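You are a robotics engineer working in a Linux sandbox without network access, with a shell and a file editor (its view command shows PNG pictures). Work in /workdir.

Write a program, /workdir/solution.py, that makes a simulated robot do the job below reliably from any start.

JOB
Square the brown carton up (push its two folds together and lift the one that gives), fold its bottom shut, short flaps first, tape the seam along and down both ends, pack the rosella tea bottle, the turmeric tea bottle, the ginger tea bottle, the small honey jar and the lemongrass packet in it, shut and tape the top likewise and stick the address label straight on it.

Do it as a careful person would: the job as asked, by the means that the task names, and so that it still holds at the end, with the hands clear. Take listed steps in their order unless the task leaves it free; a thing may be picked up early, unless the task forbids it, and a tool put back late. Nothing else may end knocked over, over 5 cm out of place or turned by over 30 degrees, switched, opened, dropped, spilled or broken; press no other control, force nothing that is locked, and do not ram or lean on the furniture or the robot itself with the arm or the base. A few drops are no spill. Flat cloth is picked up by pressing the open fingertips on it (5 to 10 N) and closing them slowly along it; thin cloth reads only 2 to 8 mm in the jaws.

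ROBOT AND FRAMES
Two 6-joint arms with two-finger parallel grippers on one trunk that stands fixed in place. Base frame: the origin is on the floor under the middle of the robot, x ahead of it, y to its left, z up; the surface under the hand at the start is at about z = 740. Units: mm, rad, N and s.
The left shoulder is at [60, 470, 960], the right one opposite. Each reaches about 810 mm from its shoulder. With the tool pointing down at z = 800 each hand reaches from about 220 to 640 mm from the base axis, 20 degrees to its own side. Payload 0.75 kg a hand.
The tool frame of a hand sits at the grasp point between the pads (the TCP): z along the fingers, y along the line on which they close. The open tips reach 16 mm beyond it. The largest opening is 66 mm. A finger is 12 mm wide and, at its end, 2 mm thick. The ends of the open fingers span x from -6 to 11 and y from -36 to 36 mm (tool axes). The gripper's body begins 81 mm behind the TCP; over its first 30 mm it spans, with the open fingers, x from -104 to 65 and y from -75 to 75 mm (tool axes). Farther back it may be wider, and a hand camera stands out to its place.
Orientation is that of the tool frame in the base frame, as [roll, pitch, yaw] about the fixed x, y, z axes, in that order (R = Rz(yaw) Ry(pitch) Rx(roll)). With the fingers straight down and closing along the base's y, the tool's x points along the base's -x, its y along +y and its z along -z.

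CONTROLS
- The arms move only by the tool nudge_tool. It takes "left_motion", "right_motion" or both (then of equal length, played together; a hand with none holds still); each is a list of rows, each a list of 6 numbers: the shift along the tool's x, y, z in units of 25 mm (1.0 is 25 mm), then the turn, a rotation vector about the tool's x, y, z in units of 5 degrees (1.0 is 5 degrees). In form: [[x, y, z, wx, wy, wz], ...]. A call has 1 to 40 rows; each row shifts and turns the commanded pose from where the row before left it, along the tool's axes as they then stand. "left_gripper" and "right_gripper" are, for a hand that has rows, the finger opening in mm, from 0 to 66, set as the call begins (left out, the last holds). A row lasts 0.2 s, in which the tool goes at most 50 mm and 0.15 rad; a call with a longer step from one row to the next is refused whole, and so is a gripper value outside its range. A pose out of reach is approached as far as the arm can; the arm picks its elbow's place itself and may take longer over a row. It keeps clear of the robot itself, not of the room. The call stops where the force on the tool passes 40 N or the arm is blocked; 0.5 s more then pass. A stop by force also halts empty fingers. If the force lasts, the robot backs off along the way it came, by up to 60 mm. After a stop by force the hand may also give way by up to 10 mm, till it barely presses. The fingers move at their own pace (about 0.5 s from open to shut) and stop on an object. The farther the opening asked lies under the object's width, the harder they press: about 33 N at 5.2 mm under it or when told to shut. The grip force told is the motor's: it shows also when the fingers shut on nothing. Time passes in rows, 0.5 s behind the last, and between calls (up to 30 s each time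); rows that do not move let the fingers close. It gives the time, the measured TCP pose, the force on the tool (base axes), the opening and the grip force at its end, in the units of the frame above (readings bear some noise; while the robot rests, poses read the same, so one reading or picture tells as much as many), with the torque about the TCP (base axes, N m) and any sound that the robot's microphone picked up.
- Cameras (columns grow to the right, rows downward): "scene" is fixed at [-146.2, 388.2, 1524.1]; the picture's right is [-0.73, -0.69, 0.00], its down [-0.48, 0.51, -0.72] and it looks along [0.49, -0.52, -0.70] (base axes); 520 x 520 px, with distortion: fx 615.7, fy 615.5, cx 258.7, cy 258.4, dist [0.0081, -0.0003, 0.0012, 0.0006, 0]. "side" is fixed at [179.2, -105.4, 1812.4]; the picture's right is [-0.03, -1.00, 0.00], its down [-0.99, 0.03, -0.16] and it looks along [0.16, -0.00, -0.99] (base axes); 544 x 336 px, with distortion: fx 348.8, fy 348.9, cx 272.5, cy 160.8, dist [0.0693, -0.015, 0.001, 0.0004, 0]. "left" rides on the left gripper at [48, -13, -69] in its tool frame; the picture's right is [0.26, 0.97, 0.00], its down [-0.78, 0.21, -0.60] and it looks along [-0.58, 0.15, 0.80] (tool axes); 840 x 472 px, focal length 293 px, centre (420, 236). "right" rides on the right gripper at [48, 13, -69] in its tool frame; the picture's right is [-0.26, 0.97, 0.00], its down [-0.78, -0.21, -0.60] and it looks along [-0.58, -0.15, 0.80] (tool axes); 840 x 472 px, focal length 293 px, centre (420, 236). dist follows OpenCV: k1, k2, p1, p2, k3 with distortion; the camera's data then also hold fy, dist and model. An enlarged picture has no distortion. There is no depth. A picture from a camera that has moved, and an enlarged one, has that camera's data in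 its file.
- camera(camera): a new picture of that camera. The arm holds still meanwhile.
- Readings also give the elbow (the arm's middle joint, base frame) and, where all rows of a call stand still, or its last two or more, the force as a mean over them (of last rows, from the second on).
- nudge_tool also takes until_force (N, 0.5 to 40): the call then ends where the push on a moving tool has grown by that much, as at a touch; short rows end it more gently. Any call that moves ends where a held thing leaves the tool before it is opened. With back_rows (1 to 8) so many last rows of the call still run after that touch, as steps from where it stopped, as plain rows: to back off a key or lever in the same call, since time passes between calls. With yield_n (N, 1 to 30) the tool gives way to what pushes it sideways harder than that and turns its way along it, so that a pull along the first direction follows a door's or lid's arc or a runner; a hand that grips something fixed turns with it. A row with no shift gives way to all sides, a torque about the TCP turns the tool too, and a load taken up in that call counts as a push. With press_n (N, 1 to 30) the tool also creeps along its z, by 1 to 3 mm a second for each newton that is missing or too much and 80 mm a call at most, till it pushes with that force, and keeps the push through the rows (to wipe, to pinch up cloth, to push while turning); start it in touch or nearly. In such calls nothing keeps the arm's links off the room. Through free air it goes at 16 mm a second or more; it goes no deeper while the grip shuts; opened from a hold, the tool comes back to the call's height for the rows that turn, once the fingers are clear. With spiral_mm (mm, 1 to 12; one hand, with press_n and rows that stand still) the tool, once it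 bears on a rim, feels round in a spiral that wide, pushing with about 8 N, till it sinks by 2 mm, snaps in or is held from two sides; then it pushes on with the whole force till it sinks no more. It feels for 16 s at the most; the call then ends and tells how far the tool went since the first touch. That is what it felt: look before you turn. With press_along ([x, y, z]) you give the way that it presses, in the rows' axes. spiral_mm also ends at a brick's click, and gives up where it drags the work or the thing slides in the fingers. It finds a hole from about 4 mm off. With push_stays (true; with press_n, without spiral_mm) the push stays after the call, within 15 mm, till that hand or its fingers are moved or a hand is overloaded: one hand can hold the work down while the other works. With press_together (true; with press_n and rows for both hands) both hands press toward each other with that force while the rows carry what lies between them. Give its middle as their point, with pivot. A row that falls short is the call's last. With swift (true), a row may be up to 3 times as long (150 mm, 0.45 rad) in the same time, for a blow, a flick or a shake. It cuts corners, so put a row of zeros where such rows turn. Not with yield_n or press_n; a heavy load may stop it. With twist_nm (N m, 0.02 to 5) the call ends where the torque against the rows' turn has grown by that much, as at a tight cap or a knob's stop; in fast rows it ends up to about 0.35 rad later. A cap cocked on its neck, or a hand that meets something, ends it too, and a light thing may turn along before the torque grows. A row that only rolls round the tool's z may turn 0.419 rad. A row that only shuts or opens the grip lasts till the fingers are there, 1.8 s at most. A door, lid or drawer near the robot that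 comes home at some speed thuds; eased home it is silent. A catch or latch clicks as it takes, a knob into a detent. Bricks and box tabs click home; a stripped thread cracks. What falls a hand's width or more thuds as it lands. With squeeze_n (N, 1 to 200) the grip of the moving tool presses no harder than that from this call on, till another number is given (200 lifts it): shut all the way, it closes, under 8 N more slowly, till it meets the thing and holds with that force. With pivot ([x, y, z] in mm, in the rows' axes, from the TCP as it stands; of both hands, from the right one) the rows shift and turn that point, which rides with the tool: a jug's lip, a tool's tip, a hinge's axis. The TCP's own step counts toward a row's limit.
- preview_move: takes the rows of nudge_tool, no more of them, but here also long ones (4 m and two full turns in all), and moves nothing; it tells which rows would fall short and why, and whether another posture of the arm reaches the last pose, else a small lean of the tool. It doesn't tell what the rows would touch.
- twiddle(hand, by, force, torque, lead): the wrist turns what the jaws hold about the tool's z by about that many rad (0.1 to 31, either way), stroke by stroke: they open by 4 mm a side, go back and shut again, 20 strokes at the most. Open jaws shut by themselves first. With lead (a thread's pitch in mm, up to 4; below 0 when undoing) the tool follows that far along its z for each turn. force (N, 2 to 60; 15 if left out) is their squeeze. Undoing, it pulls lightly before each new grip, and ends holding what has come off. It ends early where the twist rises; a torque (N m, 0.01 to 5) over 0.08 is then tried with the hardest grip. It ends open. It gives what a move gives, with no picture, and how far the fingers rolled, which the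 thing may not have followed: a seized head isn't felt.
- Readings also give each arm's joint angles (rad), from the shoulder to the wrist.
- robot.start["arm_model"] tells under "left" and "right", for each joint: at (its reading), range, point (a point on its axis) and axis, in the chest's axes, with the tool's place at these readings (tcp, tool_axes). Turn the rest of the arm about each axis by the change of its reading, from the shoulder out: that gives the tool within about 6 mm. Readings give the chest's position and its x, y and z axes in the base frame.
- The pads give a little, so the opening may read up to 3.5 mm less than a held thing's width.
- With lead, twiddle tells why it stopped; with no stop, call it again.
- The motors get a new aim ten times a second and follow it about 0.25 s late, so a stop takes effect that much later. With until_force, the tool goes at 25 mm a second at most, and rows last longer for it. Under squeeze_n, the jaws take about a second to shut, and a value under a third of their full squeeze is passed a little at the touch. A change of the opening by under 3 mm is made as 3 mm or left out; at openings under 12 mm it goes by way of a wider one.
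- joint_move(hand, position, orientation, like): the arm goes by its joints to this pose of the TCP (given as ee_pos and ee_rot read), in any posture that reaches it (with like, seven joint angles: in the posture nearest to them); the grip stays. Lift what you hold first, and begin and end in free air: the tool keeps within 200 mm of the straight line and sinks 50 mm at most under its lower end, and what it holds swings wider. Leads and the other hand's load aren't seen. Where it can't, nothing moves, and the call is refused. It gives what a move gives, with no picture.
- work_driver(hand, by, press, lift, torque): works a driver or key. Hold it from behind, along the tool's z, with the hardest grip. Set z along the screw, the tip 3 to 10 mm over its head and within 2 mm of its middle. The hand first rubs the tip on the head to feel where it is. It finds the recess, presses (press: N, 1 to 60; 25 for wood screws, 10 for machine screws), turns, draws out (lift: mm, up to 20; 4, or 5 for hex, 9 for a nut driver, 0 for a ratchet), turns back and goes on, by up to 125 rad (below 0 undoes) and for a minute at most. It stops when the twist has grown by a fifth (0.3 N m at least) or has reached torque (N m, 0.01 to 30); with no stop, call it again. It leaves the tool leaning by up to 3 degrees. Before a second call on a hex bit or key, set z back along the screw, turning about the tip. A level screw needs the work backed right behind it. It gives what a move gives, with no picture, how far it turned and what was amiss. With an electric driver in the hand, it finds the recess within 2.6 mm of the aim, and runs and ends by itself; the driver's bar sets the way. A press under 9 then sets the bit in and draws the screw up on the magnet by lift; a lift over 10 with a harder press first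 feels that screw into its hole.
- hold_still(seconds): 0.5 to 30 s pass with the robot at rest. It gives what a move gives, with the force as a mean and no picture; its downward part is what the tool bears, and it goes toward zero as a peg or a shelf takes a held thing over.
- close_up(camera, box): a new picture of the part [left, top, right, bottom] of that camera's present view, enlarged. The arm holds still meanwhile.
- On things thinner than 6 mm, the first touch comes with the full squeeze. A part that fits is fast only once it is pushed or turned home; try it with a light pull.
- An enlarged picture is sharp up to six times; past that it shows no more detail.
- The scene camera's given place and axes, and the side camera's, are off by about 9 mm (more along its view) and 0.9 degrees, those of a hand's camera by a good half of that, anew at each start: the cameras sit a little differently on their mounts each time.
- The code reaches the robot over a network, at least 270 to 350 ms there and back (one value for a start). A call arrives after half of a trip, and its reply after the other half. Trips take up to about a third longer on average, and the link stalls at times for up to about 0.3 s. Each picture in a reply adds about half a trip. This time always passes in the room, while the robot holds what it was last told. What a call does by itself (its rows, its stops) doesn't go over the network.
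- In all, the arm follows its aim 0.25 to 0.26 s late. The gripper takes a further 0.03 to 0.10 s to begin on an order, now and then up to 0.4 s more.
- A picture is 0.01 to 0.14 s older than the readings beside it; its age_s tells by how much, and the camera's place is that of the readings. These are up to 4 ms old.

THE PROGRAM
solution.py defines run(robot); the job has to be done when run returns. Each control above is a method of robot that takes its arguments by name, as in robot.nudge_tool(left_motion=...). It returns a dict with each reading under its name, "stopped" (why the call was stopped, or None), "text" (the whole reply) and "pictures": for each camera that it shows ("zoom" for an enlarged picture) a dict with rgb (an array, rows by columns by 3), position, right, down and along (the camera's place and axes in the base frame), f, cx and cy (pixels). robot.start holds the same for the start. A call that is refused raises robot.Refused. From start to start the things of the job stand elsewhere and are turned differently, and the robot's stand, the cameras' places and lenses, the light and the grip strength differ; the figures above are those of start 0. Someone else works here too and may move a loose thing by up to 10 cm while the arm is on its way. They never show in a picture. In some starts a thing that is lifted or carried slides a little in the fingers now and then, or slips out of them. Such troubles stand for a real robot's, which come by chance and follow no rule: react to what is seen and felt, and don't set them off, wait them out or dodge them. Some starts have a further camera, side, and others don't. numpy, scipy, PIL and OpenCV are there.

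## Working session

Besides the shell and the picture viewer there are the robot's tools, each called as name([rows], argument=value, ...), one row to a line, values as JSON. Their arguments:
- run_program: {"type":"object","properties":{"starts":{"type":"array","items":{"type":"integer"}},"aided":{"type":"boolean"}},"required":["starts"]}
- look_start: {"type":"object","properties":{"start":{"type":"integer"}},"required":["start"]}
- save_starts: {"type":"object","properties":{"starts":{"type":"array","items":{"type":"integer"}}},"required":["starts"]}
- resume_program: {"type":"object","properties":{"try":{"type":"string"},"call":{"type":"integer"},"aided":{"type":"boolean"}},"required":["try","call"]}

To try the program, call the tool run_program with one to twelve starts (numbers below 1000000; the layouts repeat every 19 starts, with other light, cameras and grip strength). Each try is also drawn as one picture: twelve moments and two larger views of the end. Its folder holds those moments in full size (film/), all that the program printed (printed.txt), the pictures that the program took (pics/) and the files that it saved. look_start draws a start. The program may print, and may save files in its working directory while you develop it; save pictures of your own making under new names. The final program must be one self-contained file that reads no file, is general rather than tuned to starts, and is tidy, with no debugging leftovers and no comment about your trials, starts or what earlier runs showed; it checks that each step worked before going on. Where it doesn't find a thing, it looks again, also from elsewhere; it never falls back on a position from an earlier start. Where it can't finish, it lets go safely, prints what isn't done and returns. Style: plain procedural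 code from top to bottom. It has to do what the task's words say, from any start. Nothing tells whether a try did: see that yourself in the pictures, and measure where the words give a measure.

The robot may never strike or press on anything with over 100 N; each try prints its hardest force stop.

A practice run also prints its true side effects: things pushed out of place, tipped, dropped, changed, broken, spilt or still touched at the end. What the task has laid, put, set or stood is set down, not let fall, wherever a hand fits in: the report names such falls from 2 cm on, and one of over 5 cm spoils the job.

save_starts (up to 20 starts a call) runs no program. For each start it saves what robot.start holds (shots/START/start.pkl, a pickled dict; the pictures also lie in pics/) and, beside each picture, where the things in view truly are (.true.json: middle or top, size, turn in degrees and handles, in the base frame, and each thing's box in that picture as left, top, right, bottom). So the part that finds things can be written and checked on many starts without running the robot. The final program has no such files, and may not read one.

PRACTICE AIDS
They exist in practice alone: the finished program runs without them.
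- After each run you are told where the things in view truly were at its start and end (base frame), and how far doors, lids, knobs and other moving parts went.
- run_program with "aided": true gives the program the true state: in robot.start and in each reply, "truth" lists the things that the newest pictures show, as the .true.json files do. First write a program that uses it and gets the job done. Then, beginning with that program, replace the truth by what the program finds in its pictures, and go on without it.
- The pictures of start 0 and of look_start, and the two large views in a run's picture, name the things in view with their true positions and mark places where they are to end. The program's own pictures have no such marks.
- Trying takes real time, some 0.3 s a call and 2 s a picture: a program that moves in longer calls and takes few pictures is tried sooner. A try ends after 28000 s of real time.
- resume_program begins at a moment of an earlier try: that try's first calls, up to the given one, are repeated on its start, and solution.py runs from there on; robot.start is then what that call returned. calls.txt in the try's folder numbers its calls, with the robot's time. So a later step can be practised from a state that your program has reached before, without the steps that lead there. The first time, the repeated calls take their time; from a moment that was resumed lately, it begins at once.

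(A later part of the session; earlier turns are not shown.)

```bash
cd /workdir/dev; grep -v "^berth\|^inside\|^     true\|^carton\|^spots\|missing\|GOODS OFF small\|^   jar 1" ../runs/107_start115/log.txt | cut -c1-140 | head -70; cat /tmp/r6.txt
```

```text
== 6 packing 91 1121
----- packet 55 (22, 15)
no plan
   ends [-0.2 -0.1  0. ] tilt 0
----- jar 55 (22, 15)
no plan
   ends [-1.1 -0.4  0. ] tilt 90
----- packet 0 (22, 0)
transfer left packet 0 (428,111,113) -> 0 (530,285,113) lift 90 lean 12
   looks 0.83 0.66
last look packet 0.67 [-0.2  0.4] 0.7
took packet #145 t=1226 |l [426 111 796] e=[-1  0  0] F=[-2  3  4] g=46.9
held packet [ 3.9 -1.  -4.6] 0.59 
     held off: before [2.  3.6 0.6] after [2.  3.6 0.6] tilt 6 0.1 0.1
set -1 #157 t=1246 |l [529 285 795] e=[0 0 0] F=[-1  0  3] g=44.7
   ends [-2.6  0.7  0. ] tilt 0
----- jar 0 (22, 0)
transfer left jar 1 (348,69,-46) -> 1 (318,75,-0) lift 9 lean 12
last look jar 0.66 [-0.3  0.5] 0.9
took jar #190 t=1304 |l [369  47 768] e=[-1  0 -1] F=[-3  4  4] g=54.1
took jar #193 t=1310 |l [366  48 773] e=[-3  2 -1] F=[ 3 -5  0] g=53.4
TROUBLE the jar is not in the jaws
   ends [5.  6.4 0. ] tilt 90
----- bottle 1 55 (0, 0)
transfer left bottle 1 0 (372,209,-0) -> 0 (425,180,-0) lift 30 lean 55
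   looks 0.46 0.4
last look bottle 0.66 [-2.9  1.2] 0.0
took bottle 1 #221 t=1361 |l [371 210 846] e=[ 0  2 -1] F=[-3  3  2] g=28.3
trouble #222 t=1363 |l [371 210 876] e=[0 0 0] F=[0 0 1] g=0.0
TROUBLE a move was stopped (stopped in row 4 (left hand): the held thing left the tool; the commanded pose is now the measured one)
   ends [ 0.5  1.  -0.5] tilt 0
----- bottle 2 70 (0, 0)
transfer left bottle 2 0 (414,278,-0) -> 0 (410,345,-0) lift 30 lean 70
   looks 0.47 0.37
last look bottle 0.69 [0.  1.2] 0.0
took bottle 2 #250 t=1416 |l [414 278 845] e=[ 1 -1 -2] F=[ 2 -1  2] g=27.7
trouble #251 t=1418 |l [412 278 876] e=[0 0 0] F=[-3  0  1] g=0.0
   GOODS OFF ginger [407. 274. 795.] tilt 0 off 7 small [375.  53. 765.] tilt 90 off 33
TROUBLE a move was stopped (stopped in row 4 (left hand): the held thing left the tool; the commanded pose is now the measured one)
   ends [-6.3 -3.5 -0.5] tilt 0
----- bottle 3 -40 (0, 0)
transfer left bottle 3 0 (322,383,-0) -> 0 (380,375,-0) lift 30 lean 40
last look bottle 0.83 [-0.4  1. ] 0.0
took bottle 3 #277 t=1466 |l [323 384 846] e=[ 1  0 -1] F=[0 0 1] g=28.4
held bottle 3 [-0.5  0.3 -0.2] 0.66 
     held off: before [ 0.2 -0.2  0.2] after [ 0.2 -0.2  0.2] tilt 1 0.4 0.4
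set -0 #287 t=1479 |l [381 375 846] e=[0 0 1] F=[ 3 -1  8] g=28.4
   ends [ 0.9 -0.4 -0.5] tilt 0
END 308 1519 MB 238
ok 148 fail 4 crash 0
1 4 FAIL  be stood aside takes 10 askew 0 cpu 39 SLIP l packet att1 (474,57) B(235,-1) | MOVE packet att1 (518,-23) B(177,-72) | SLIP l bottle 3 att1 (456,222) B(381,77) | no way is free for the packet
9 5 FAIL  all be packed takes 11 askew 0 cpu 44 SLIP r packet att0 (353,65) B(208,87) | SLIP l packet att1 (381,118) B(268,80) | MOVE packet att0 (299,-13) B(116,107) | no way is free for the packet
12 2 FAIL  be stood aside takes 11 askew 0 cpu 40 MOVE jar att0 (504,317) B(498,41) | SLIP l bottle 1 att1 (574,-52) B(182,-163) | SLIP l bottle 3 att1 (263,130) B(235,194) | no way is free for the bottle
12 3 FAIL  be stood aside takes 8 askew 0 cpu 46 MOVE jar att0 (397,222) B(370,104) | SLIP l bottle 1 att1 (587,13) B(247,-150) | no way is free for the bottle
```

```bash
cd /workdir/dev; ls -lt | head -30; wc -l *.py | tail -1; ls bak103; cat dev.sh; cat final.py | head -60
```

```text
total 788
-rw-r--r-- 1 agent agent  1628 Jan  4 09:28 e62.py
-rwxr-xr-x 1 agent agent   420 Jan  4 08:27 pc.py
-rw-r--r-- 1 agent agent   275 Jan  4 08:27 e61.py
-rw-r--r-- 1 agent agent  6612 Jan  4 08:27 res113.py
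-rw-r--r-- 1 agent agent  6612 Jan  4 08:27 res.py
-rw-r--r-- 1 agent agent  6724 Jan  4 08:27 res115.py
-rw-r--r-- 1 agent agent    13 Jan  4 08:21 e60.py
-rwxr-xr-x 1 agent agent  3891 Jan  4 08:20 mc.py
-rw-r--r-- 1 agent agent  6308 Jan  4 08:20 room.py
-rw-r--r-- 1 agent agent 18874 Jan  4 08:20 s1.py
-rw-r--r-- 1 agent agent 11914 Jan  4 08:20 lib.py
-rw-r--r-- 1 agent agent 13516 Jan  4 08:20 find.py
-rwxr-xr-x 1 agent agent   562 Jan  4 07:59 mcs
-rwxr-xr-x 1 agent agent  4697 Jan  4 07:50 dry2.py
-rw-r--r-- 1 agent agent  9159 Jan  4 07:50 s5.py
-rw-r--r-- 1 agent agent   693 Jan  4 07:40 top.py
-rwxr-xr-x 1 agent agent   224 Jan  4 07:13 dev.sh
drwxr-xr-x 2 agent agent  4096 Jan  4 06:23 bak103
-rw-r--r-- 1 agent agent 15686 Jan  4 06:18 s4.py
-rw-r--r-- 1 agent agent   874 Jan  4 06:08 e47.py
-rw-r--r-- 1 agent agent   568 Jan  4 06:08 t28.py
-rw-r--r-- 1 agent agent   795 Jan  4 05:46 t27.py
-rw-r--r-- 1 agent agent  9098 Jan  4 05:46 see.py
-rw-r--r-- 1 agent agent   391 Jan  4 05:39 t26.py
-rw-r--r-- 1 agent agent   762 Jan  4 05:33 t25.py
-rw-r--r-- 1 agent agent  2071 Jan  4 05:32 kp.py
-rw-r--r-- 1 agent agent   701 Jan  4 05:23 t24.py
-rw-r--r-- 1 agent agent  7280 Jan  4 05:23 dbg.py
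-rw-r--r-- 1 agent agent  1177 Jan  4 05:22 t23.py
  5762 total
cal.py
cam.py
find.py
lib.py
room.py
s1.py
s2.py
s3.py
s4.py
s5.py
s6.py
see.py
solution_final.py
#!/bin/sh
# dev build for offline harnesses only (leaves ../solution.py alone)
cd /workdir/dev; cat lib.py cam.py cal.py see.py room.py find.py s[0-9].py dbg.py tail.py > /tmp/devsol.py; python3 -m py_compile /tmp/devsol.py
#!/usr/bin/env python3
"""final.py [out]: the tidy single file"""
import re,sys,ast,builtins
HEAD='''"""Set up a carton, pack it, tape it shut and label it.

The hands' cameras first correct the arms' readings. Each step then finds its things in the pictures, plans its moves
in a model of the room, and checks by sight, touch or sound that it worked; STEPS, at the end, lists them in order.
Lengths are in mm and forces in N; a pose or frame is a 4 x 4 matrix in the base frame.
"""
'''
PARTS=[('lib',None),('cam','Cameras'),('cal','Correcting the readings'),('see','Colours and outlines'),('room','The room, and ways through it'),('find','Finding the things'),
 ('s1','Surveying the table, and handling the goods'),('s2','Squaring the carton up'),('s3','Folding the flaps'),('s4','Taping'),('s5','Turning over and packing'),('s6','The label, and the job as a whole')]
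out=HEAD
for f,title in PARTS:
    t=''.join(l for l in open(f'/workdir/dev/{f}.py') if not l.rstrip().endswith('#D')).strip('\n')+'\n'
    out+=(f'\n\n# ---- {title} ----\n\n' + ('\n' if t.startswith('def ') else '') if title else '')+t
tree=ast.parse(out)
top=set()
for n in tree.body:
    if isinstance(n,(ast.FunctionDef,ast.ClassDef)):
        assert n.name not in top,n.name; top.add(n.name)
    elif isinstance(n,(ast.Import,ast.ImportFrom)): top|={a.asname or a.name for a in n.names}
    else: top|={m.id for m in ast.walk(n) if isinstance(m,ast.Name) and isinstance(m.ctx,ast.Store)}
loads={m.id for m in ast.walk(tree) if isinstance(m,ast.Name) and isinstance(m.ctx,ast.Load)}
print('unused:',sorted(top-loads-{'run'}))
for n in tree.body:
    if isinstance(n,ast.FunctionDef):
        st={m.id for m in ast.walk(n) if isinstance(m,ast.Name) and not isinstance(m.ctx,ast.Load)}|{m.arg for m in ast.walk(n) if isinstance(m,ast.arg)}|{m.name for m in ast.walk(n) if isinstance(m,(ast.FunctionDef,ast.ExceptHandler)) and m.name}
        ld={m.id for m in ast.walk(n) if isinstance(m,ast.Name) and isinstance(m.ctx,ast.Load)}
        und=ld-st-top-set(dir(builtins)); un=st-ld-{'_',n.name}
        if und or un: print(n.name,'undefined',und,'unused',un)
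open(sys.argv[1] if len(sys.argv)>1 else '/workdir/solution.py','w').write(out)
print(len(out.splitlines()),'lines, longest',max(map(len,out.splitlines())))
```

```bash
cd /workdir/dev; cat s1.py
```

```text
TOUR = {
    "left": [
        (0.68, -0.02, 1.79, 0, 1.37, 0.16), (1.12, 0.3, 0.87, 0.07, 2.04, 0.69), (-0.26, 0.4, 1.69, 0.63, 1.96, -0.51),
        (1.22, 0.1, 0.98, -0.69, 1.53, -2.04), (1.07, 0.07, 2.42, -1.96, 0.99, 0.02), (0.84, 0.75, 0.78, -0.29, 1.87, -1.54),
        (0.96, 0.26, 1.87, -0.58, 0.39, -1.32), (0.68, -0.45, 2.53, 0.41, 0.43, -1.86), (-0.51, -0.35, 2.54, 1.03, 0.96, -2.21),
        (-0.51, 0.25, 2.14, 0.76, 1.8, -2.19), (-0.28, 0.46, 1.74, 1.08, 1.59, -1.65), (0.39, -0.24, 2.44, 1.7, 1.16, -0.75),
        (0.98, 0.13, 2.01, 0.9, 0.49, 0.06), (0.55, -0.77, 2.46, 1.4, 0.55, 0.25), (0.8, 0.26, 2.02, 1.68, 0.51, -0.47),
        (-0.59, -0.4, 2.54, 1.09, 1.65, 0.91), (-0.28, -0.21, 2.68, 1.83, 0.6, 1.63), (1.17, -0.15, 1.43, -0.42, 1.12, 2.44),
        (0.42, 0.66, 0.68, 1.16, 1.83, 1.59)],
    "right": [
        (0.68, -0.02, 1.79, 0, 1.37, 0.16), (1.2, 0.17, 1, -0.45, 1.93, 0.12), (1.07, 0.03, 2.05, -1.82, 0.54, -1.25),
        (1.22, 0.36, 1.58, -0.69, 1.35, -0.95), (-0.3, 0.47, 1.44, 0.62, 1.98, -1.09), (-0.54, -0.68, 2.5, 0.55, 0.89, -1.82),
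        (-0.34, -0.64, 1.97, 0.75, 1.42, -2.53), (1.16, 0.24, 0.83, -0.76, 1.53, -1.84), (1.16, 0.46, 0.74, -1.01, 1.97, -1.91),
        (-0.8, -0.09, 2.57, 1, 1.52, -0.68), (-0.7, -0.08, 2.64, 1.38, 1.49, -0.31), (-0.7, -0.48, 2.26, 1.06, 1.76, 0.57),
        (0.61, 0.37, 1.85, 1.62, 0.62, 0.03), (0.68, -0.51, 2.28, 1.46, 0.35, 0.96), (-0.7, -0.2, 2.5, 0.9, 1.15, 2.37),
        (0.83, -0.58, 2.36, 0.04, 0.78, 1.68), (0.85, 0.11, 2.09, -0.89, 0.34, 2.59), (0.51, -0.62, 2.02, 0.69, 0.76, 1.08),
        (0.09, 0.36, 0.77, 1.4, 1.92, 1.84)],
}
LOOKOUTS = [("left", pose([330, 130, 1080], down(rad(-50), rad(-10)))), ("right", pose([330, -170, 1130], down(rad(50), rad(10)))),
            ("left", pose([400, 300, 1040], down(rad(-20), rad(-15)))), ("right", pose([400, -600, 1020], down(rad(80), rad(-10))))]
LEANS = (0, 20, -20, 40, -40, 55, -55, 70)


def views_of(point, radius, hands=SHOULDER):
    return [close_view(camera, point, radius) for camera in G["fixed"]] + [picture(hand) for hand in hands]


def calibrate():
    """Show the hands' cameras the table from many postures and correct the arms' readings by them."""
    furnish(175, 560, -480)
    G["room"]["unknown"] = [solid(np.eye(4), (0, 900), (-900, 600), (TABLE, 870))]
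    for hand in SHOULDER if tool("left")[1, 3] < -tool("right")[1, 3] else ("right", "left"):
        go(hand, fk(hand, TOUR[hand][0])[0], 66)
    views = []
    for stop in zip(*TOUR.values()):
        move(*[between(hand, G["aim"][hand], fk(hand, q)[0], 30)[1:] for hand, q in zip(TOUR, stop)], step=36, turn=0.12)
        views += [picture(hand) for hand in SHOULDER]
    go(*LOOKOUTS[-1])
    views.append(picture("right"))
    rest()
    for camera in ("scene", "side"):
        try:
            views.append(picture(camera))
            G["fixed"][camera] = views[-1]
        except Trouble:
            pass
    views += views_of([650, -200, 850], 300) + views_of([400, 50, 770], 300, ()) + views_of([380, -400, 750], 300, ())
    agreeing = adjust(views)
    note("calibrated", agreeing, G["base"][2], {h: np.degrees(z).round(1) for h, z in G["zero"].items()})  #D
    if agreeing < 300:
        raise Trouble("the cameras' pictures do not agree")
    for hand in SHOULDER:
        G["aim"][hand], G["cmd"][hand] = tool(hand), shifted(G["cmd"][hand], G["base"])
    learn_wood(views)
    find_table(views)
    return views


def sought(finder, what, views):
    """What a finder makes of the views; where it finds nothing, the hands look from elsewhere too."""
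    for hand, lookout in LOOKOUTS + [(None, None)]:
        found = finder(views)
        keep(what, views)  #D
        if found is not None:
            rest()
            return found
        if hand:
            rest(*[h for h in SHOULDER if h != hand])
            go(hand, lookout, 66)
            views = views + [picture(hand)]
    raise Trouble(f"the {what} cannot be seen")


def survey():
    views = calibrate()
    G["goods"] = dict.fromkeys(["jar", "packet", "bottle 1", "bottle 2", "bottle 3"])
    G["gun"], G["label"] = sought(find_gun, "tape gun", views), sought(find_label, "label", views)
    sought(find_flat, "flat carton", views)
    look_for_goods()
    del G["room"]["unknown"]
    G["work"] = pose([max(355, G["table"]["near"] + 105), -160, TABLE], Rz(rad(68)))
    fit_frame()  #D


def look_for_goods():
    rest()
    sought(find_goods, "goods", views_of([400, 80, 790], 330))
    audit_goods()  #D


def good_balls(name):
    """Balls that cover a good, in its own frame."""
    good = kind_of(name)
    r = good["radius"] or 27
    return np.array([(x, 0, z, r) for x in (-good["half"][0] / 2, good["half"][0] / 2) for z in np.linspace(r - 4, good["height"] - r, 4)])


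def width_of(name):
    return kind_of(name)["widths"][attitude_of(G["goods"][name])]


def opening_for(name):
    return min(66, width_of(name) + 18)


def grip_options(hand, name, T, leans):
    """Headings, leans and the point for a grip on a standing good's top, or on a fallen one's middle from the end that is to rise."""
    good, k = kind_of(name), attitude_of(T)
    if k == 0:
        headings = heading_of(T) + np.array([0, math.pi]) if name == "packet" else bearing(hand, T[:3, 3]) + np.radians(np.arange(-120, 121, 15))
        return [(heading, lean) for heading in headings for lean in leans or (0, 12, 24, 36, 48)], at(T, [0, 0, good["height"] - good["depth"]])
    x, y, _ = T[:3, :3] @ attitudes(name)[k - 1][2, :3]
    options = [(math.atan2(-side * y, -side * x), side * lean) for side in (1, -1) for lean in leans or (45, 55, 35)]
    return options, np.maximum(middle_of(name, T) + 2 * Z, [-math.inf, -math.inf, TABLE + 27])


def approach(hand, name, P, solids, askew):
    """The room that the open hand has on its way into pose P, and whence it comes: from above, or else along its fingers."""
    for way in (Z, -P[:3, 2])[:1 + askew]:
        room = room_for(hand, [shifted(P, way * d) for d in (0, 20, 45, 80)], opening_for(name), solids)
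        if room > 4:
            break
    return room, way


def grips(hand, name, leans=None, T=None, without=(), askew=False):
    """Poses in which the hand can take a good, the best first; askew ones are turned, rolled or set off its middle."""
    T, solids, found = G["goods"][name] if T is None else T, obstacles(name, *without), []
    options, point = grip_options(hand, name, T, leans)
    skews = [(0, 0, 0), (180, 0, 0)] if is_column(name, T) else list(itertools.product((0, 20, -20), (0, 12, -12), (0, 18, -18)))
    for (heading, lean), (turn, roll, off) in itertools.product(options, skews if askew else skews[:1]):
        P = pose(point, Rz(heading)) @ pose([off, 0, abs(roll) / 5], Rz(rad(turn)) @ Rx(rad(roll)) @ down(0, rad(lean)))
        room, _ = approach(hand, name, P, solids, askew)
        if room > 4:
            twist, skew = abs(wrapped(heading + rad(turn) - bearing(hand, point))), np.abs([wrapped(turn, 180), roll, off]).sum()
            found.append((2 * twist + abs(lean) / 8 + skew / 4 - min(room, 18), P))
    return [P for _, P in sorted(found, key=lambda f: f[0])]


def is_column(name, T):
    return kind_of(name)["radius"] > 0 and attitude_of(T) == 0


def seated(name, T, P):
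    """The frame into which a good turns from frame T as the jaws shut on it in pose P."""
    face = max(np.vstack([T[:3, :3].T, -T[:3, :3].T]), key=lambda axis: axis @ P[:3, 1])
    turn = Rot.from_quat([*np.cross(face, P[:3, 1]), 1 + face @ P[:3, 1]]).as_matrix()
    return T if is_column(name, T) else pose(P[:3, 3], turn) @ pose(-P[:3, 3]) @ T


def last_look(hand, kind, T):
    """The frame of the good that is believed to be in frame T under the hand, by its outline and by its colour."""
    views = views_of(middle_of(kind, T), 110, [hand]) if attitude_of(T) else [picture(hand)]
    best, edges = pinned(views, kind, T, 7)
    sure = edges > (0.4 if attitude_of(T) else 0.62)
    if edges < 0.74 and not attitude_of(T):
        colour, S = spots_of(views, kind, *(T[:2, 3:] + [-64, 64]), 1)[0]
        turn = deg(wrapped(heading_of(S) - heading_of(T), math.pi)) * (kind == "packet")
        other, better = pinned(views, kind, nudged(T, [*(S - T)[:2, 3], turn]))
        best = other if better > edges else best
        sure = sure or (colour > 0.3 and np.linalg.norm((best - S)[:2, 3]) < 15)
        note("   looks", round(colour, 2), round(better, 2))  #D
    note("last look", kind, round(edges, 2), (best - T)[:2, 3], round(deg(turn_between(best, T)), 1)); keep("last " + kind, views)  #D
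    if not sure:
        raise Trouble(f"the {kind} is not where it was")
    return best


def take(hand, name, P):
    """Close on a good after a last look at it; returns the hand's pose in the good's frame.

    Where that look has missed it and the search after it has found it at the same place, the search is believed."""
    T, kind = G["goods"][name], name.split()[0]
    believed = math.dist(G["missed"], middle_of(name, T)) < 5
    G["missed"] = middle_of(name, T) * (not believed)
    above, (_, way) = 2 * middle_of(name, T)[2] - TABLE + 26 - P[2, 3], approach(hand, name, P, obstacles(name), True)
    go(hand, shifted(P, 80 * way), opening_for(name))
    for limit in (18, 7):
        offset, seen = settle(hand, shifted(P, above * way), (1, 1, 0), 1.5), T if believed else last_look(hand, kind, T)
        change = max(np.linalg.norm(middle_of(name, seen) - middle_of(name, T)), deg(turn_between(seen, T)))
        T, P = seen, seen @ inv(T) @ P
        if change > limit or room_for(hand, [P], opening_for(name), obstacles(name)) < -3:
            raise Trouble(f"the {kind} is not where it was")
        if change < 7:
            break
    G["missed"] = np.zeros(3)
    mv(hand, shifted(P, offset + (above - 6) * way), step=6)
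    for height in (0, 5):
        mv(hand, raised(shifted(P, offset), height), step=6)
        rel(hand, [0, 0, 0], grip=0, rest=9, squeeze_n=kind_of(name)["squeeze"])
        st("took " + name, [hand])  #D
        if holds(hand, name):
            return inv(seated(name, T, P)) @ tool(hand)
        set_grip(hand, opening_for(name))
    raise Trouble(f"the {kind} is not in the jaws")


def holds(hand, name):
    return -6 < gap(hand) - width_of(name) < 3


def gauge_good(hand, name, D):
    """The hand's pose in the frame of the good that it carries: D, unless the good is clearly seen to have slid."""
    if not holds(hand, name):
        raise Trouble(f"the {name.split()[0]} slipped from the jaws")
    if attitude_of(G["goods"][name]):
        return D
    T, good = tool(hand) @ inv(D), kind_of(name)
    views = views_of(middle_of(name, T), 110, [hand])
    keep("held " + name, views); KEPT[-1]["T"] = T  #D

    def hanging(x):
        return T @ pose(D[:3, 3] + unit(np.cross(D[:3, 1], Z)) * x[1] + Z * x[2], rotv(D[:3, 1], rad(x[0]))) @ pose(-D[:3, 3])

    def outline(x):
        return [at(hanging(x), part) for part in [good["top"], *good["body"]]]

    x, score = fit(views, outline, (9, 8, 9))
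    slid = score > fit(views, outline, (1, 1.5, 1.5))[1] + 0.115
    note("held", name, x, round(score, 2), "SLID" * int(slid)); audit_held(name, T, hanging(x * slid))  #D
    return inv(hanging(x)) @ tool(hand) if slid else D


def set_down(hand, Q, opening, aside=(0, 0, 0), highest=26):
    """Lower what the hand holds till it stands, open gently and rise off it; above a rim's height it keeps aside."""
    Q = shifted(Q, settle(hand, pose([*(Q[:3, 3] + aside)[:2], G["aim"][hand][2, 3] - 6], Q[:3, :3]), (1, 1, 0), 1.5))
    for height, step in ((122, 12), (116, 4), (55, 12), (38, 8), (24, 8), (16, 4), (8, 4), (-1.5, 3)):
        if G["aim"][hand][2, 3] > Q[2, 3] + height:
            mv(hand, shifted(raised(Q, height), np.multiply(aside, height > 120)), step=step)
            if (tool(hand) - Q)[2, 3] > height + (4.5 if height < 24 else 11):
                break
    height, width = (tool(hand) - Q)[2, 3], gap(hand)
    st(f"set {height:.0f}", [hand])  #D
    if height > highest:
        raise Trouble("something is in the way of setting down")
    mv(hand, raised(Q, height - 2), grip=0, rest=4, squeeze_n=3)
    set_grip(hand, min(66, width + 5))
    set_grip(hand, opening)
    mv(hand, raised(Q, height + 40), step=8)


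def carry(hand, name, P, path, spot, opening, aside=(0, 0, 0)):
    """Take a good in pose P, carry it along a path and stand it on a spot; if that fails, it is put back."""
    T, D = seated(name, G["goods"][name], P), take(hand, name, P)
    try:
        mv(hand, path[0], step=10)
        mv(hand, path[1:], step=15)
        set_down(hand, spot @ gauge_good(hand, name, D), opening, aside)
    except Trouble:
        st("trouble", [hand]); audit_goods(True)  #D
        nearest = int(np.argmin([np.linalg.norm((C - tool(hand))[:3, 3] * [1, 1, 0.3]) for C in path]))
        mv(hand, path[nearest::-1], step=12)
        if gap(hand) > 15:
            set_down(hand, T @ gauge_good(hand, name, D), opening_for(name), highest=math.inf)
        raise
    rel(hand, [0, 0, max(80, (path[-1] - spot @ D)[2, 3] - kind_of(name)["height"]) - 40], step=12)


def carry_path(hand, name, P, spot, out):
    """The lowest free way on which a good, held in pose P and first drawn that far out sideways, gets over a spot; or None."""
    T, solids, width = seated(name, G["goods"][name], P), obstacles(name, "table"), width_of(name)
    Q, load = spot @ inv(T) @ P, carried(inv(P) @ T, good_balls(name))
    if approach(hand, name, Q, obstacles(name), False)[0] < 6:
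        return None
    need = min(15, room_for(hand, [P], width, solids, load) - 2, room_for(hand, [Q], width, solids, load) - 2)
    A = shifted(P, out * unit((Q - P)[:3, 3] * [1, 1, 0] + 1e-6))
    first = [raised(P, 9), raised(A, 9)] if out else []
    for lift in (30, 90, 135):
        path = between(hand, raised(A, lift), raised(Q, lift), 12)
        if (room_for(hand, first + [raised(A, lift / 2)] + path + [raised(Q, lift / 2)], width, solids, load) > need
                and room_for(hand, path, width, G["room"]["table"], load) > 10):
            return first + path
    return None


def transfer_plan(name, spots, hands=("left",), leans=None, askew=False):
    """A hand, its grip, its way and the first of the spots that it can take a good to; None if there is none."""
    for hand in hands:
        for P, spot in itertools.product(grips(hand, name, leans, askew=askew)[:12], spots):
            path = carry_path(hand, name, P, spot, 0) or askew and carry_path(hand, name, P, spot, 45)
            if path:
                return hand, P, path, spot
    return None


def transfer(name, plan):
    hand, P, path, spot = plan
    note("transfer", hand, name, attitude_of(G["goods"][name]), show_frame(G["goods"][name]), "->", attitude_of(spot), show_frame(spot), "lift", round(path[0][2, 3] - P[2, 3]), "lean", round(deg(math.acos(-P[2, 2]))))  #D
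    rest(*[other for other in SHOULDER if other != hand])
    carry(hand, name, P, path, spot, opening_for(name))
    stand_good(name, spot)
    audit_goods(True)  #D


def free_places(name, xs, ys, cost, busy, radius):
    """Places on the table, the cheapest first, that are that far from the other things and from the busy balls."""
    solids, found = obstacles(name, "table"), []
    points = grid(xs, ys, TABLE, 15).reshape(-1, 3)
    for p in points[on_table(points, max(45, radius))]:
        room = distance(np.array([(*p[:2], TABLE + z, radius) for z in (25, 55, 85)]), solids)
        column = solid(pose(p), (0, 0), (0, 0), (0, kind_of(name)["height"] - 0.65 * radius), radius)
        if room > 15 and (len(busy) == 0 or distance(busy, [column]) > 22):
            found.append((cost(p) - min(room, 50), p))
    return [p for _, p in sorted(found, key=lambda f: f[0])]


def free_spots(name, xs, ys, cost, busy=()):
    """Frames in which a standing good can be stood at the best free places."""
    places_ = free_places(name, xs, ys, cost, busy, 44 if name == "packet" else 25)[:40]
    return [pose(p, Rz(rad(turn)) @ G["goods"][name][:3, :3]) for p in places_ for turn in (0, 45, -45, 90, -90)]


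def righting_plan(name, busy, askew):
    """A transfer that tips a fallen good back up, or else one that lays it where a hand gets at it for that."""
    T, k = G["goods"][name], attitude_of(G["goods"][name])
    for A, leans, radius in ((attitudes(name)[k - 1], None, 46), (attitudes(name)[k], LEANS, 60))[askew:]:
        places_ = free_places(name, (200, 600), (0, 390), lambda p: 0.08 * np.linalg.norm(p - T[:3, 3]), busy, radius)
        spots = [pose(p, Rz(rad(yaw))) @ A for p in places_[::1 + len(places_) // 16] for yaw in range(0, 360, 30)]
        plan = transfer_plan(name, [S for S in spots if not attitude_of(S) or len(grips("left", name, T=S)) > 1], SHOULDER, leans, askew)
        if plan:
            return plan
    return None


def aside_plan(name, ys, cost, busy, askew):
    if attitude_of(G["goods"][name]):
        return righting_plan(name, busy, askew)
    spots = free_spots(name, (200, 600), ys, cost, busy)
    return transfer_plan(name, spots, SHOULDER, LEANS, True) if askew else transfer_plan(name, spots)


def stand_aside(wanted, ys, cost, busy=()):
    """Stand a good up or aside; where no hand gets at it, one that hinders this is taken away from it first."""
    start, chances = G["goods"][wanted][:3, 3], len(grips("left", wanted))
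    others = sorted(G["goods"], key=lambda n: np.linalg.norm(G["goods"][n][:3, 3] - start))[1:]
    hindering = [n for n in others if len(grips("left", wanted, without=[n])) > chances]
    for names, askew in (([wanted] + hindering, False), ([wanted], True), (others, False), (others, True)):
        for name in names:
            plan = aside_plan(name, ys, cost if name == wanted else lambda p: -0.08 * np.linalg.norm(p - start), busy, askew)
            if plan and np.abs(plan[3] - G["goods"][name]).max() > 0.3:
                note("ASKEW") if askew else 0  #D
                return transfer(name, plan)
    raise Trouble(f"no way is free for the {wanted.split()[0]}")


def make_room(busy=(), margin=14):
    """Stand fallen goods up, and those that are in the way of the coming moves aside."""
    for _ in range(16):
        names = [n for n, T in G["goods"].items() if attitude_of(T) or (len(busy) and distance(busy, G["room"][n]) < margin)]
        if not names:
            return
        name = max(names, key=lambda n: G["goods"][n][1, 3] + 1000 * bool(grips("left", n)))
        try:
            stand_aside(name, (60, 390), lambda p: 0.08 * np.linalg.norm(p - G["goods"][name][:3, 3]), busy)
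            if len(names) > 1:
                continue
        except Trouble as why:
            report(why)
            withdraw(*[hand for hand in SHOULDER if tool(hand)[2, 3] < 960])
        look_for_goods()
    raise Trouble("the goods cannot be stood aside")
```

```bash
cd /workdir/dev; cat s5.py; cat s6.py
```

```text
# Where a good goes in the rim's frame (x, y, floor), and the hand's headings, lean and tilt there (degrees).
BERTHS = {
    "jar": (26, -32, -130.5, (-30, -45), 27, 0),
    "packet": (26, 62, -126.5, (0,), 20, 16),
    "bottle 1": (49, 12, -134, (0, -15, 15), 18, 0),
    "bottle 2": (0, 10, -134, (-30, -45, -15), 12, 0),
    "bottle 3": (-49, 0, -134, (180, 165, 195), 18, 0),
}


def roll_pose(C, turn, back=0):
    """The right hand's open fingertips astride the axis about which the carton is turned over."""
    angle = -rad(turn + 40)
    return C @ tip_at([-78.5 - back, 0, 0], Rx(angle) @ Ry(rad(12) * math.cos(angle)) @ axes(X, Z), (2, 0, 15))


def clamp(stations, back=0, squeeze=8, **options):
    """Take both hands, with the carton between them, through stations (frame on its axis, turn)."""
    push = stations[-1][0][:3, 0] * squeeze
    move([pivot_pose(C, back) for C, _ in stations], [roll_pose(C, turn, back) for C, turn in stations], push={"left": -push, "right": push}, **options)
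    width = (at(tool("left"), (2, 0, 15)) - at(tool("right"), (2, 0, 15))) @ stations[-1][0][:3, 0]
    st(f"clamp {stations[-1][1]} width {width:.0f}"); spy()  #D
    if squeeze and not 145 < width < 172:
        raise Trouble("the carton is not between the hands")


def roll_over():
    """Lift the carton between both hands, roll it half round and set it on its bottom at the work place."""
    C, high, low = raised(G["carton"]["B"], -92), raised(G["work"], 185), raised(G["work"], 96)
    go("right", raised(roll_pose(C, 0, 18), 80), 66, True)
    go("left", raised(pivot_pose(C, 40), 100), 0)
    clamp([(C, 0)], 14, 0, step=15)
    clamp([(C, 0)], 1, 0, step=6)
    clamp([(C, 0)], rest=4)
    clamp([(raised(C, 30), 0), (high, 0)], step=12)
    for turn in (0, 60, 120):
        clamp([(high, turn + more) for more in range(10, 61, 10)], turn=0.08)
    clamp([(raised(low, 18), 180)], step=15)
    clamp([(low, 180)], step=5)
    clamp([(low, 180)], 0, 0, rest=3)
    clamp([(low, 180)], 20, 0, step=8)
    clamp([(raised(low, 180), 180)], 35, 0)


def turn_over():
    for _ in range(3):
        try:
            roll_over()
            place_carton(B=raised(G["work"], STILTS))
        except Trouble as why:
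            report(why)
            withdraw(*SIDES)
        rest("left")
        before = dict(G["carton"])
        if tape_shares(views_from_above((1, -1), 85))[0] < 0.85:
            place_carton(B=raised(before["B"], UPRIGHT - STILTS), shear=-before["shear"], flaps=[0, 0, 0, 0], depth=UPRIGHT)
            return look_at_carton(20, 20)
        look_at_carton(25)
    raise Trouble("the carton does not turn over")


def berth_for(name, lean):
    """The most room that a good and the hand have near its berth, the good's frame there, and the hand's pose in that frame."""
    x, y, floor, headings, _, tilt = BERTHS[name]
    B, good, best = G["carton"]["B"], kind_of(name), (-2000, None)
    solids, D = obstacles(name, "table", "inside"), pose([0, 0, good["height"] - good["depth"]], down(0, rad(lean)))
    body = np.array([(0, 0, z, good["radius"]) for z in (25, 45, 65)]) if name.startswith("bottle") else None
    later = [solid(B @ pose(BERTHS[n][:3]), (0, 0), (0, 0), (0, 90), 20) for n in G["goods"] if n != name]
    for heading in headings:
        for dx, dy, _ in grid((-6, 7), (-12, 13), 0, 2).reshape(-1, 3) if body is not None else [(0, 0, 0)]:
            S = B @ pose([x + dx, y + dy, floor], Rx(rad(tilt)) @ Rz(rad(heading)))
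            room = 9 if body is None else distance(carried(S, body), solids + later) - 0.3 * abs(dx) - 0.1 * abs(dy)
            if room > best[0]:
                hand = room_for("right", [raised(S @ D, h) for h in (0, 30, 60, 90)], width_of(name) + 10, solids)
                best = max(best, (min(room, hand), S), key=lambda b: b[0])
    note("berth", name, lean, round(best[0], 1), at(inv(B), best[1][:3, 3]))  #D
    return *best, D


def packing_plan(name, T, S, D):
    """The right hand's grip on a good that stands in frame T and its free way up and over the berth S; None if there is none."""
    solids, width, lean = obstacles(name, "table"), width_of(name), deg(math.acos(-D[2, 2]))
    top, load = G["carton"]["B"][2, 3] + 88, carried(inv(D), good_balls(name))
    over = raised(S @ D, top - S[2, 3])
    for P in grips("right", name, (lean,), T)[:6]:
        for more in (0, 8, 16, 24):
            up = raised(P @ pose([0, 0, 0], Ry(rad(-more))), top - TABLE)
            path = between("right", raised(P, 60), up, 4) + between("right", up, over, 14)[1:]
            if room_for("right", path, width, solids, load) > 6:
                return P, path
    return None


def hand_over_spots(name, S, D):
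    """Free spots from which the right hand can pack a good, even if that comes to stand a little off."""
    middle, present = at(G["carton"]["B"], [190, 110, 0]), G["goods"][name][:3, 3]
    spots = free_spots(name, (215, 480), (-10, 140), lambda p: 0.5 * np.linalg.norm((p - middle)[:2]) + 30 * (np.linalg.norm(p - present) < 16))
    if name == "packet":
        spots = [pose(T[:3, 3], Rz(bearing("right", T[:3, 3]) + rad(turn))) for T in spots[::5] for turn in (0, 20, -20)]
    sure, tight = [], []
    for T in spots if name == "packet" else spots[::5]:
        if len(sure) < 40 and packing_plan(name, T, S, D):
            found = sure if all(packing_plan(name, shifted(T, d), S, D) for d in ([6, 9, 0], [-6, -6, 0])) else tight
            found += [pose(T[:3, 3], Rz(rad(turn)) @ T[:3, :3]) for turn in ((0, 180) if name == "packet" else (0, -45, 45, -90, 90))]
    return sure, tight


def rename(a, b):
    """Swap the names of two bottles."""
    A, B = G["goods"][a], G["goods"][b]
    stand_good(a, B)
    stand_good(b, A)


def put_in(name, S, D, plan):
    """Carry a good into the carton with the right hand and see that it stands there."""
    rest("left")
    P, path = plan
    G["goods"][name] = pose(G["goods"][name][:3, 3], P[:3, :3] @ D[:3, :3].T)
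    note("pack", name, show_frame(G["goods"][name]))  #D
    inward = -0.3 * BERTHS[name][0] * G["carton"]["B"][:3, 0]
    carry("right", name, P, path, S, 66 if name == "packet" else width_of(name) + 9, inward)
    stand_good(name, pose(S[:3, 3], Rz(heading_of(S))))
    G["packed"][name] = G["goods"].pop(name)
    if name in look_inside():
        print(f"The {name.split()[0]} was let go in the carton but is not seen standing there.")


def pack_good(name):
    """One step toward packing a good: it is put in, brought to the right hand, or what hinders that is stood aside."""
    lean, alike = BERTHS[name][4], [n for n in G["goods"] if n.split()[0] == name.split()[0]]
    rename(name, min(alike, key=lambda n: G["goods"][n][1, 3] - 1000 * bool(grips("left", n) or grips("right", n, (lean,)))))
    berths = [berth_for(name, lean + more) for more in (0, 6)]
    berths = [(S, D) for room, S, D in berths if room >= min(4, berths[0][0])]
    for S, D in berths:
        plan = packing_plan(name, G["goods"][name], S, D)
        if plan:
            return put_in(name, S, D, plan)
    start = G["goods"][name][:3, 3]
    if grips("left", name):
        for S, D in berths:
            sure, tight = hand_over_spots(name, S, D)
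            plan = transfer_plan(name, sure) or transfer_plan(name, tight)
            note("spots", len(sure), len(tight))  #D
            if plan:
                return transfer(name, plan)
        name = min(G["goods"], key=lambda n: 240 if n == name else np.linalg.norm(G["goods"][n][:2, 3] - [300, 60]))
    stand_aside(name, (190, 390), lambda p: -0.1 * np.linalg.norm(p - start))


def look_inside():
    """Measure the carton and the goods in it; returns the names of those that are not seen where they were put."""
    before, unseen = G["carton"]["B"], []
    views, B = look_at_carton(10, out=60)[:2], G["carton"]["B"]
    for name, T in G["packed"].items():
        T, kind = B @ inv(before) @ T, name.split()[0]
        spots = spots_of(views, kind, *(T[:2, 3:] + [-70, 71]), 3, T[2, 3])
        score, seen = next(((s, S) for s, S in spots if np.linalg.norm((S - T)[:2, 3]) < 25), (0, T))
        seen = pose([*seen[:2, 3], T[2, 3]], seen[:3, :3])
        stand_good(name, pinned(views, kind, seen)[0] if score > 0.33 else T)
        G["packed"][name] = G["goods"].pop(name)
        note("inside", name, round(score, 2), at(inv(B), G["packed"][name][:3, 3])[:2]); audit_packed(name, G["packed"][name])  #D
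        unseen += [name] * int(score < 0.17)
    return unseen


def pack():
    """Spread the long flaps and pack the goods, the low ones first."""
    centre_carton()
    for peak in (76, 84):
        if max(G["carton"]["flaps"][:2]) > -22:
            spread_flaps(peak)
            rest("left")
            look_at_carton(12, 25)
    for _ in range(25):
        if not G["goods"]:
            return
        look_for_goods()
        make_room()
        try:
            pack_good(min(G["goods"], key=list(BERTHS).index))
        except Trouble as why:
            report(why)
            withdraw(*[hand for hand in SIDES if tool(hand)[2, 3] < 960])
            look_inside()
    raise Trouble("the goods cannot all be packed")


HANGING = ((-95, -19, 19, 95), (-69, 1.5, 32, 90), (95, 66, 43, -6))
LYING = ((-95, 95), (-95, 95), (0, 0))


def on_label(L, x, z, slope, askew, side):
    """The left hand, its jaws one over the other, with the fingertips at a point of a label's frame."""
    return L @ tip_at([x, 0, z], Ry(rad(slope)) @ Rz(rad(askew)) @ axes(X, side * Y), (2, 0, 15))


def label_place():
    """The frame of the label as it is to lie: along the seam, in the middle of a long flap."""
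    return G["carton"]["B"] @ pose([-35, 0, 2.5], Rz(-math.pi / 2))


def peel_path(L, *hold):
    return [on_label(L, x - 43, z, *hold) for x, z in ((-30, 80), (-30, 0), (0, 0), (-5, 8), (-15, 25), (-35, 55), (-60, 90), (-60, 190))]


def laying_path(L, *hold):
    """The held end swings down about the free end, which sticks first; then the fingers slip off it."""
    arc = [(57 - math.sqrt(99.5 ** 2 - min(z, 62) ** 2), z) for z in (125, 78, 60, 45, 30, 18, 10)]
    return [on_label(L, x, z, 22, *hold) for x, z in arc + [(-41.8 - back, 12) for back in (10, 20, 35, 60)]]


def label_plan():
    """The slope, the angle askew and the camera's side with which the left hand has the most room for the label."""
    solids, best = obstacles("table", "label"), (-2000, None)
    for askew in (0, -15, 15, -30, 30):
        for side in (1, -1):
            room = room_for("left", laying_path(label_place(), askew, side), 0, solids) + 12
            for slope in (20, 30, 40):
                free = min(12, room, room_for("left", peel_path(G["label"], slope, askew, side), 24, solids) + 8)
                best = max(best, (free - abs(askew) / 15 - slope / 10, (slope, askew, side)), key=lambda b: b[0])
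    note("label plan", round(best[0], 1), best[1])  #D
    return best[1]


def take_label(*hold):
    """Pinch the label's free end and peel it off its feeder."""
    path = peel_path(G["label"], *hold)
    go("left", path[0], 24)
    mv("left", raised(path[1], 10), step=15)
    offset = settle("left", path[1])
    mv("left", shifted(path[2], offset), step=4)
    rel("left", [0, 0, 0], grip=0, rest=5, squeeze_n=200)
    st("label gripped", ["left"]); keep("label gripped", [picture("left")])  #D
    mv("left", [shifted(T, offset) for T in path[3:-1]], step=4)
    mv("left", path[-1], step=12)


def press_label(L, x):
    """Press the label down across its width with the right hand's open fingertips."""
    R = down(math.pi, rad(25))
    mv("right", [L @ tip_at([at(inv(L), G["aim"]["right"][:3, 3])[0], 0, 14], R), L @ tip_at([x, 0, 14], R)], step=8)
    mv("right", L @ tip_at([x, 0, 1], R), step=4)
    mv("right", L @ tip_at([x, 0, 0], R), push=[0, 0, -8], rest=3)
    st(f"press {x}"); spy(); audit_label(L)  #D


def label_offset(views, shape):
    """How the label is shifted and turned from its place, or None if it is not seen there.

    Its shape is given by lengths along it, with how far ahead and how high each lies."""
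    flat = grid((-95, 95), (-75, 75), 0, 1.5)
    ahead, height = (np.interp(flat[..., 0], shape[0], values) for values in shape[1:])
    white = chart(views, "white", at(label_place(), np.dstack([ahead, flat[..., 1], height])))
    score, T = places(white, flat, [((0, 0), (57, 38), 0)], np.radians(np.arange(-25, 26)))[0]
    note("label seen", round(score, 2), T[:2, 3], round(deg(heading_of(T))))  #D
    return raised(T, -TABLE) if score > 0.4 else None


def bring_label(*hold):
    """Hold the label over its place; returns the path that lays it straight, or None if the jaws are empty."""
    L = label_place()
    path = laying_path(L, *hold)
    mv("left", between("left", G["aim"]["left"], path[0], 20), step=15)
    offset = settle("left", path[1])
    views = views_from_above((-1,), 135)
    keep("hanging label", views); audit_label(L)  #D
    T = label_offset(views, HANGING)
    if T is None:
        return None
    straight = laying_path(L @ inv(shifted(T, -X * T[0, 3])), *hold)
    if (abs(T[1, 3]) > 4 or abs(heading_of(T)) > rad(2.5)) and room_for("left", straight, 0, obstacles("table", "label")) > -20:
        path = straight
    return [shifted(P, offset) for P in path]


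def lay_label(path):
    L = label_place()
    mv("left", path[1:7], step=4)
    go("right", L @ tip_at([45, 0, 50], down(math.pi, rad(25))), 44)
    press_label(L, 38)
    press_label(L, 0)
    set_grip("left", 12)
    mv("left", path[7:], step=3)
    rel("left", [-20, 60, 70])
    press_label(L, -38)
    rel("right", [0, 0, 0], rest=2)
    rel("right", [0, 0, 60], step=10)


def stick_label():
    for _ in range(4):
        rest()
        G["label"] = sought(find_label, "label", views_of(G["label"][:3, 3], 200))
        hold = label_plan()
        try:
            take_label(*hold)
        except Trouble as why:
            report(why)
            set_grip("left", 24)
            withdraw("left")
            continue
        path = bring_label(*hold[1:])
        if path:
            break
    else:
        raise Trouble("the label does not come off its feeder")
    lay_label(path)
    rest("left")
    views = look_at_carton(10)
    keep("labelled", views); audit_label(label_place())  #D
    rest()
    T = label_offset(views, LYING)
    if T is None or abs(heading_of(T)) > rad(8):
        raise Trouble("the label does not lie straight on the carton")


def let_go():
    """Lower whatever a hand still holds till it rests on something, open and draw back."""
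    for hand in SHOULDER:
        try:
            forget()
            while 1 < gap(hand) < 55 and G["now"][hand + "_grasp_force"] > 3 and (tool(hand) - G["aim"][hand])[2, 3] < 5:
                rel(hand, [0, 0, -8], step=4)
            G["load"][hand] = None
            set_grip(hand, 66, squeeze_n=200)
            withdraw(hand)
            rest(hand)
        except Trouble as why:
            print(f"The {hand} hand stays where it is: {why}.")


STEPS = [("finding the things", survey), ("squaring the carton up", square_up), ("standing it up", stand_up),
         ("folding the bottom", fold_flaps), ("taping the bottom", tape_seam), ("turning it over", turn_over), ("packing", pack),
         ("folding the top", fold_flaps), ("taping the top", tape_seam), ("sticking the label on", stick_label)]


def run(robot):
    begin(robot)
    for i, (name, step) in enumerate(STEPS):
        if i < G.get("step", 0) or i > G.get("until", 99): continue  #D
        G["step"] = i; note("==", i, name, G["n"], round(G["now"]["time_s"]))  #D
        try:
            step()
        except Exception as why:
            note("FAILED", why, G.get("why")); raise  #D
            print(f"Stopped because {why}. Not done: {', '.join(name for name, _ in STEPS[i:])}.")
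            return let_go()
    print("The carton is packed, taped and labelled.")
```

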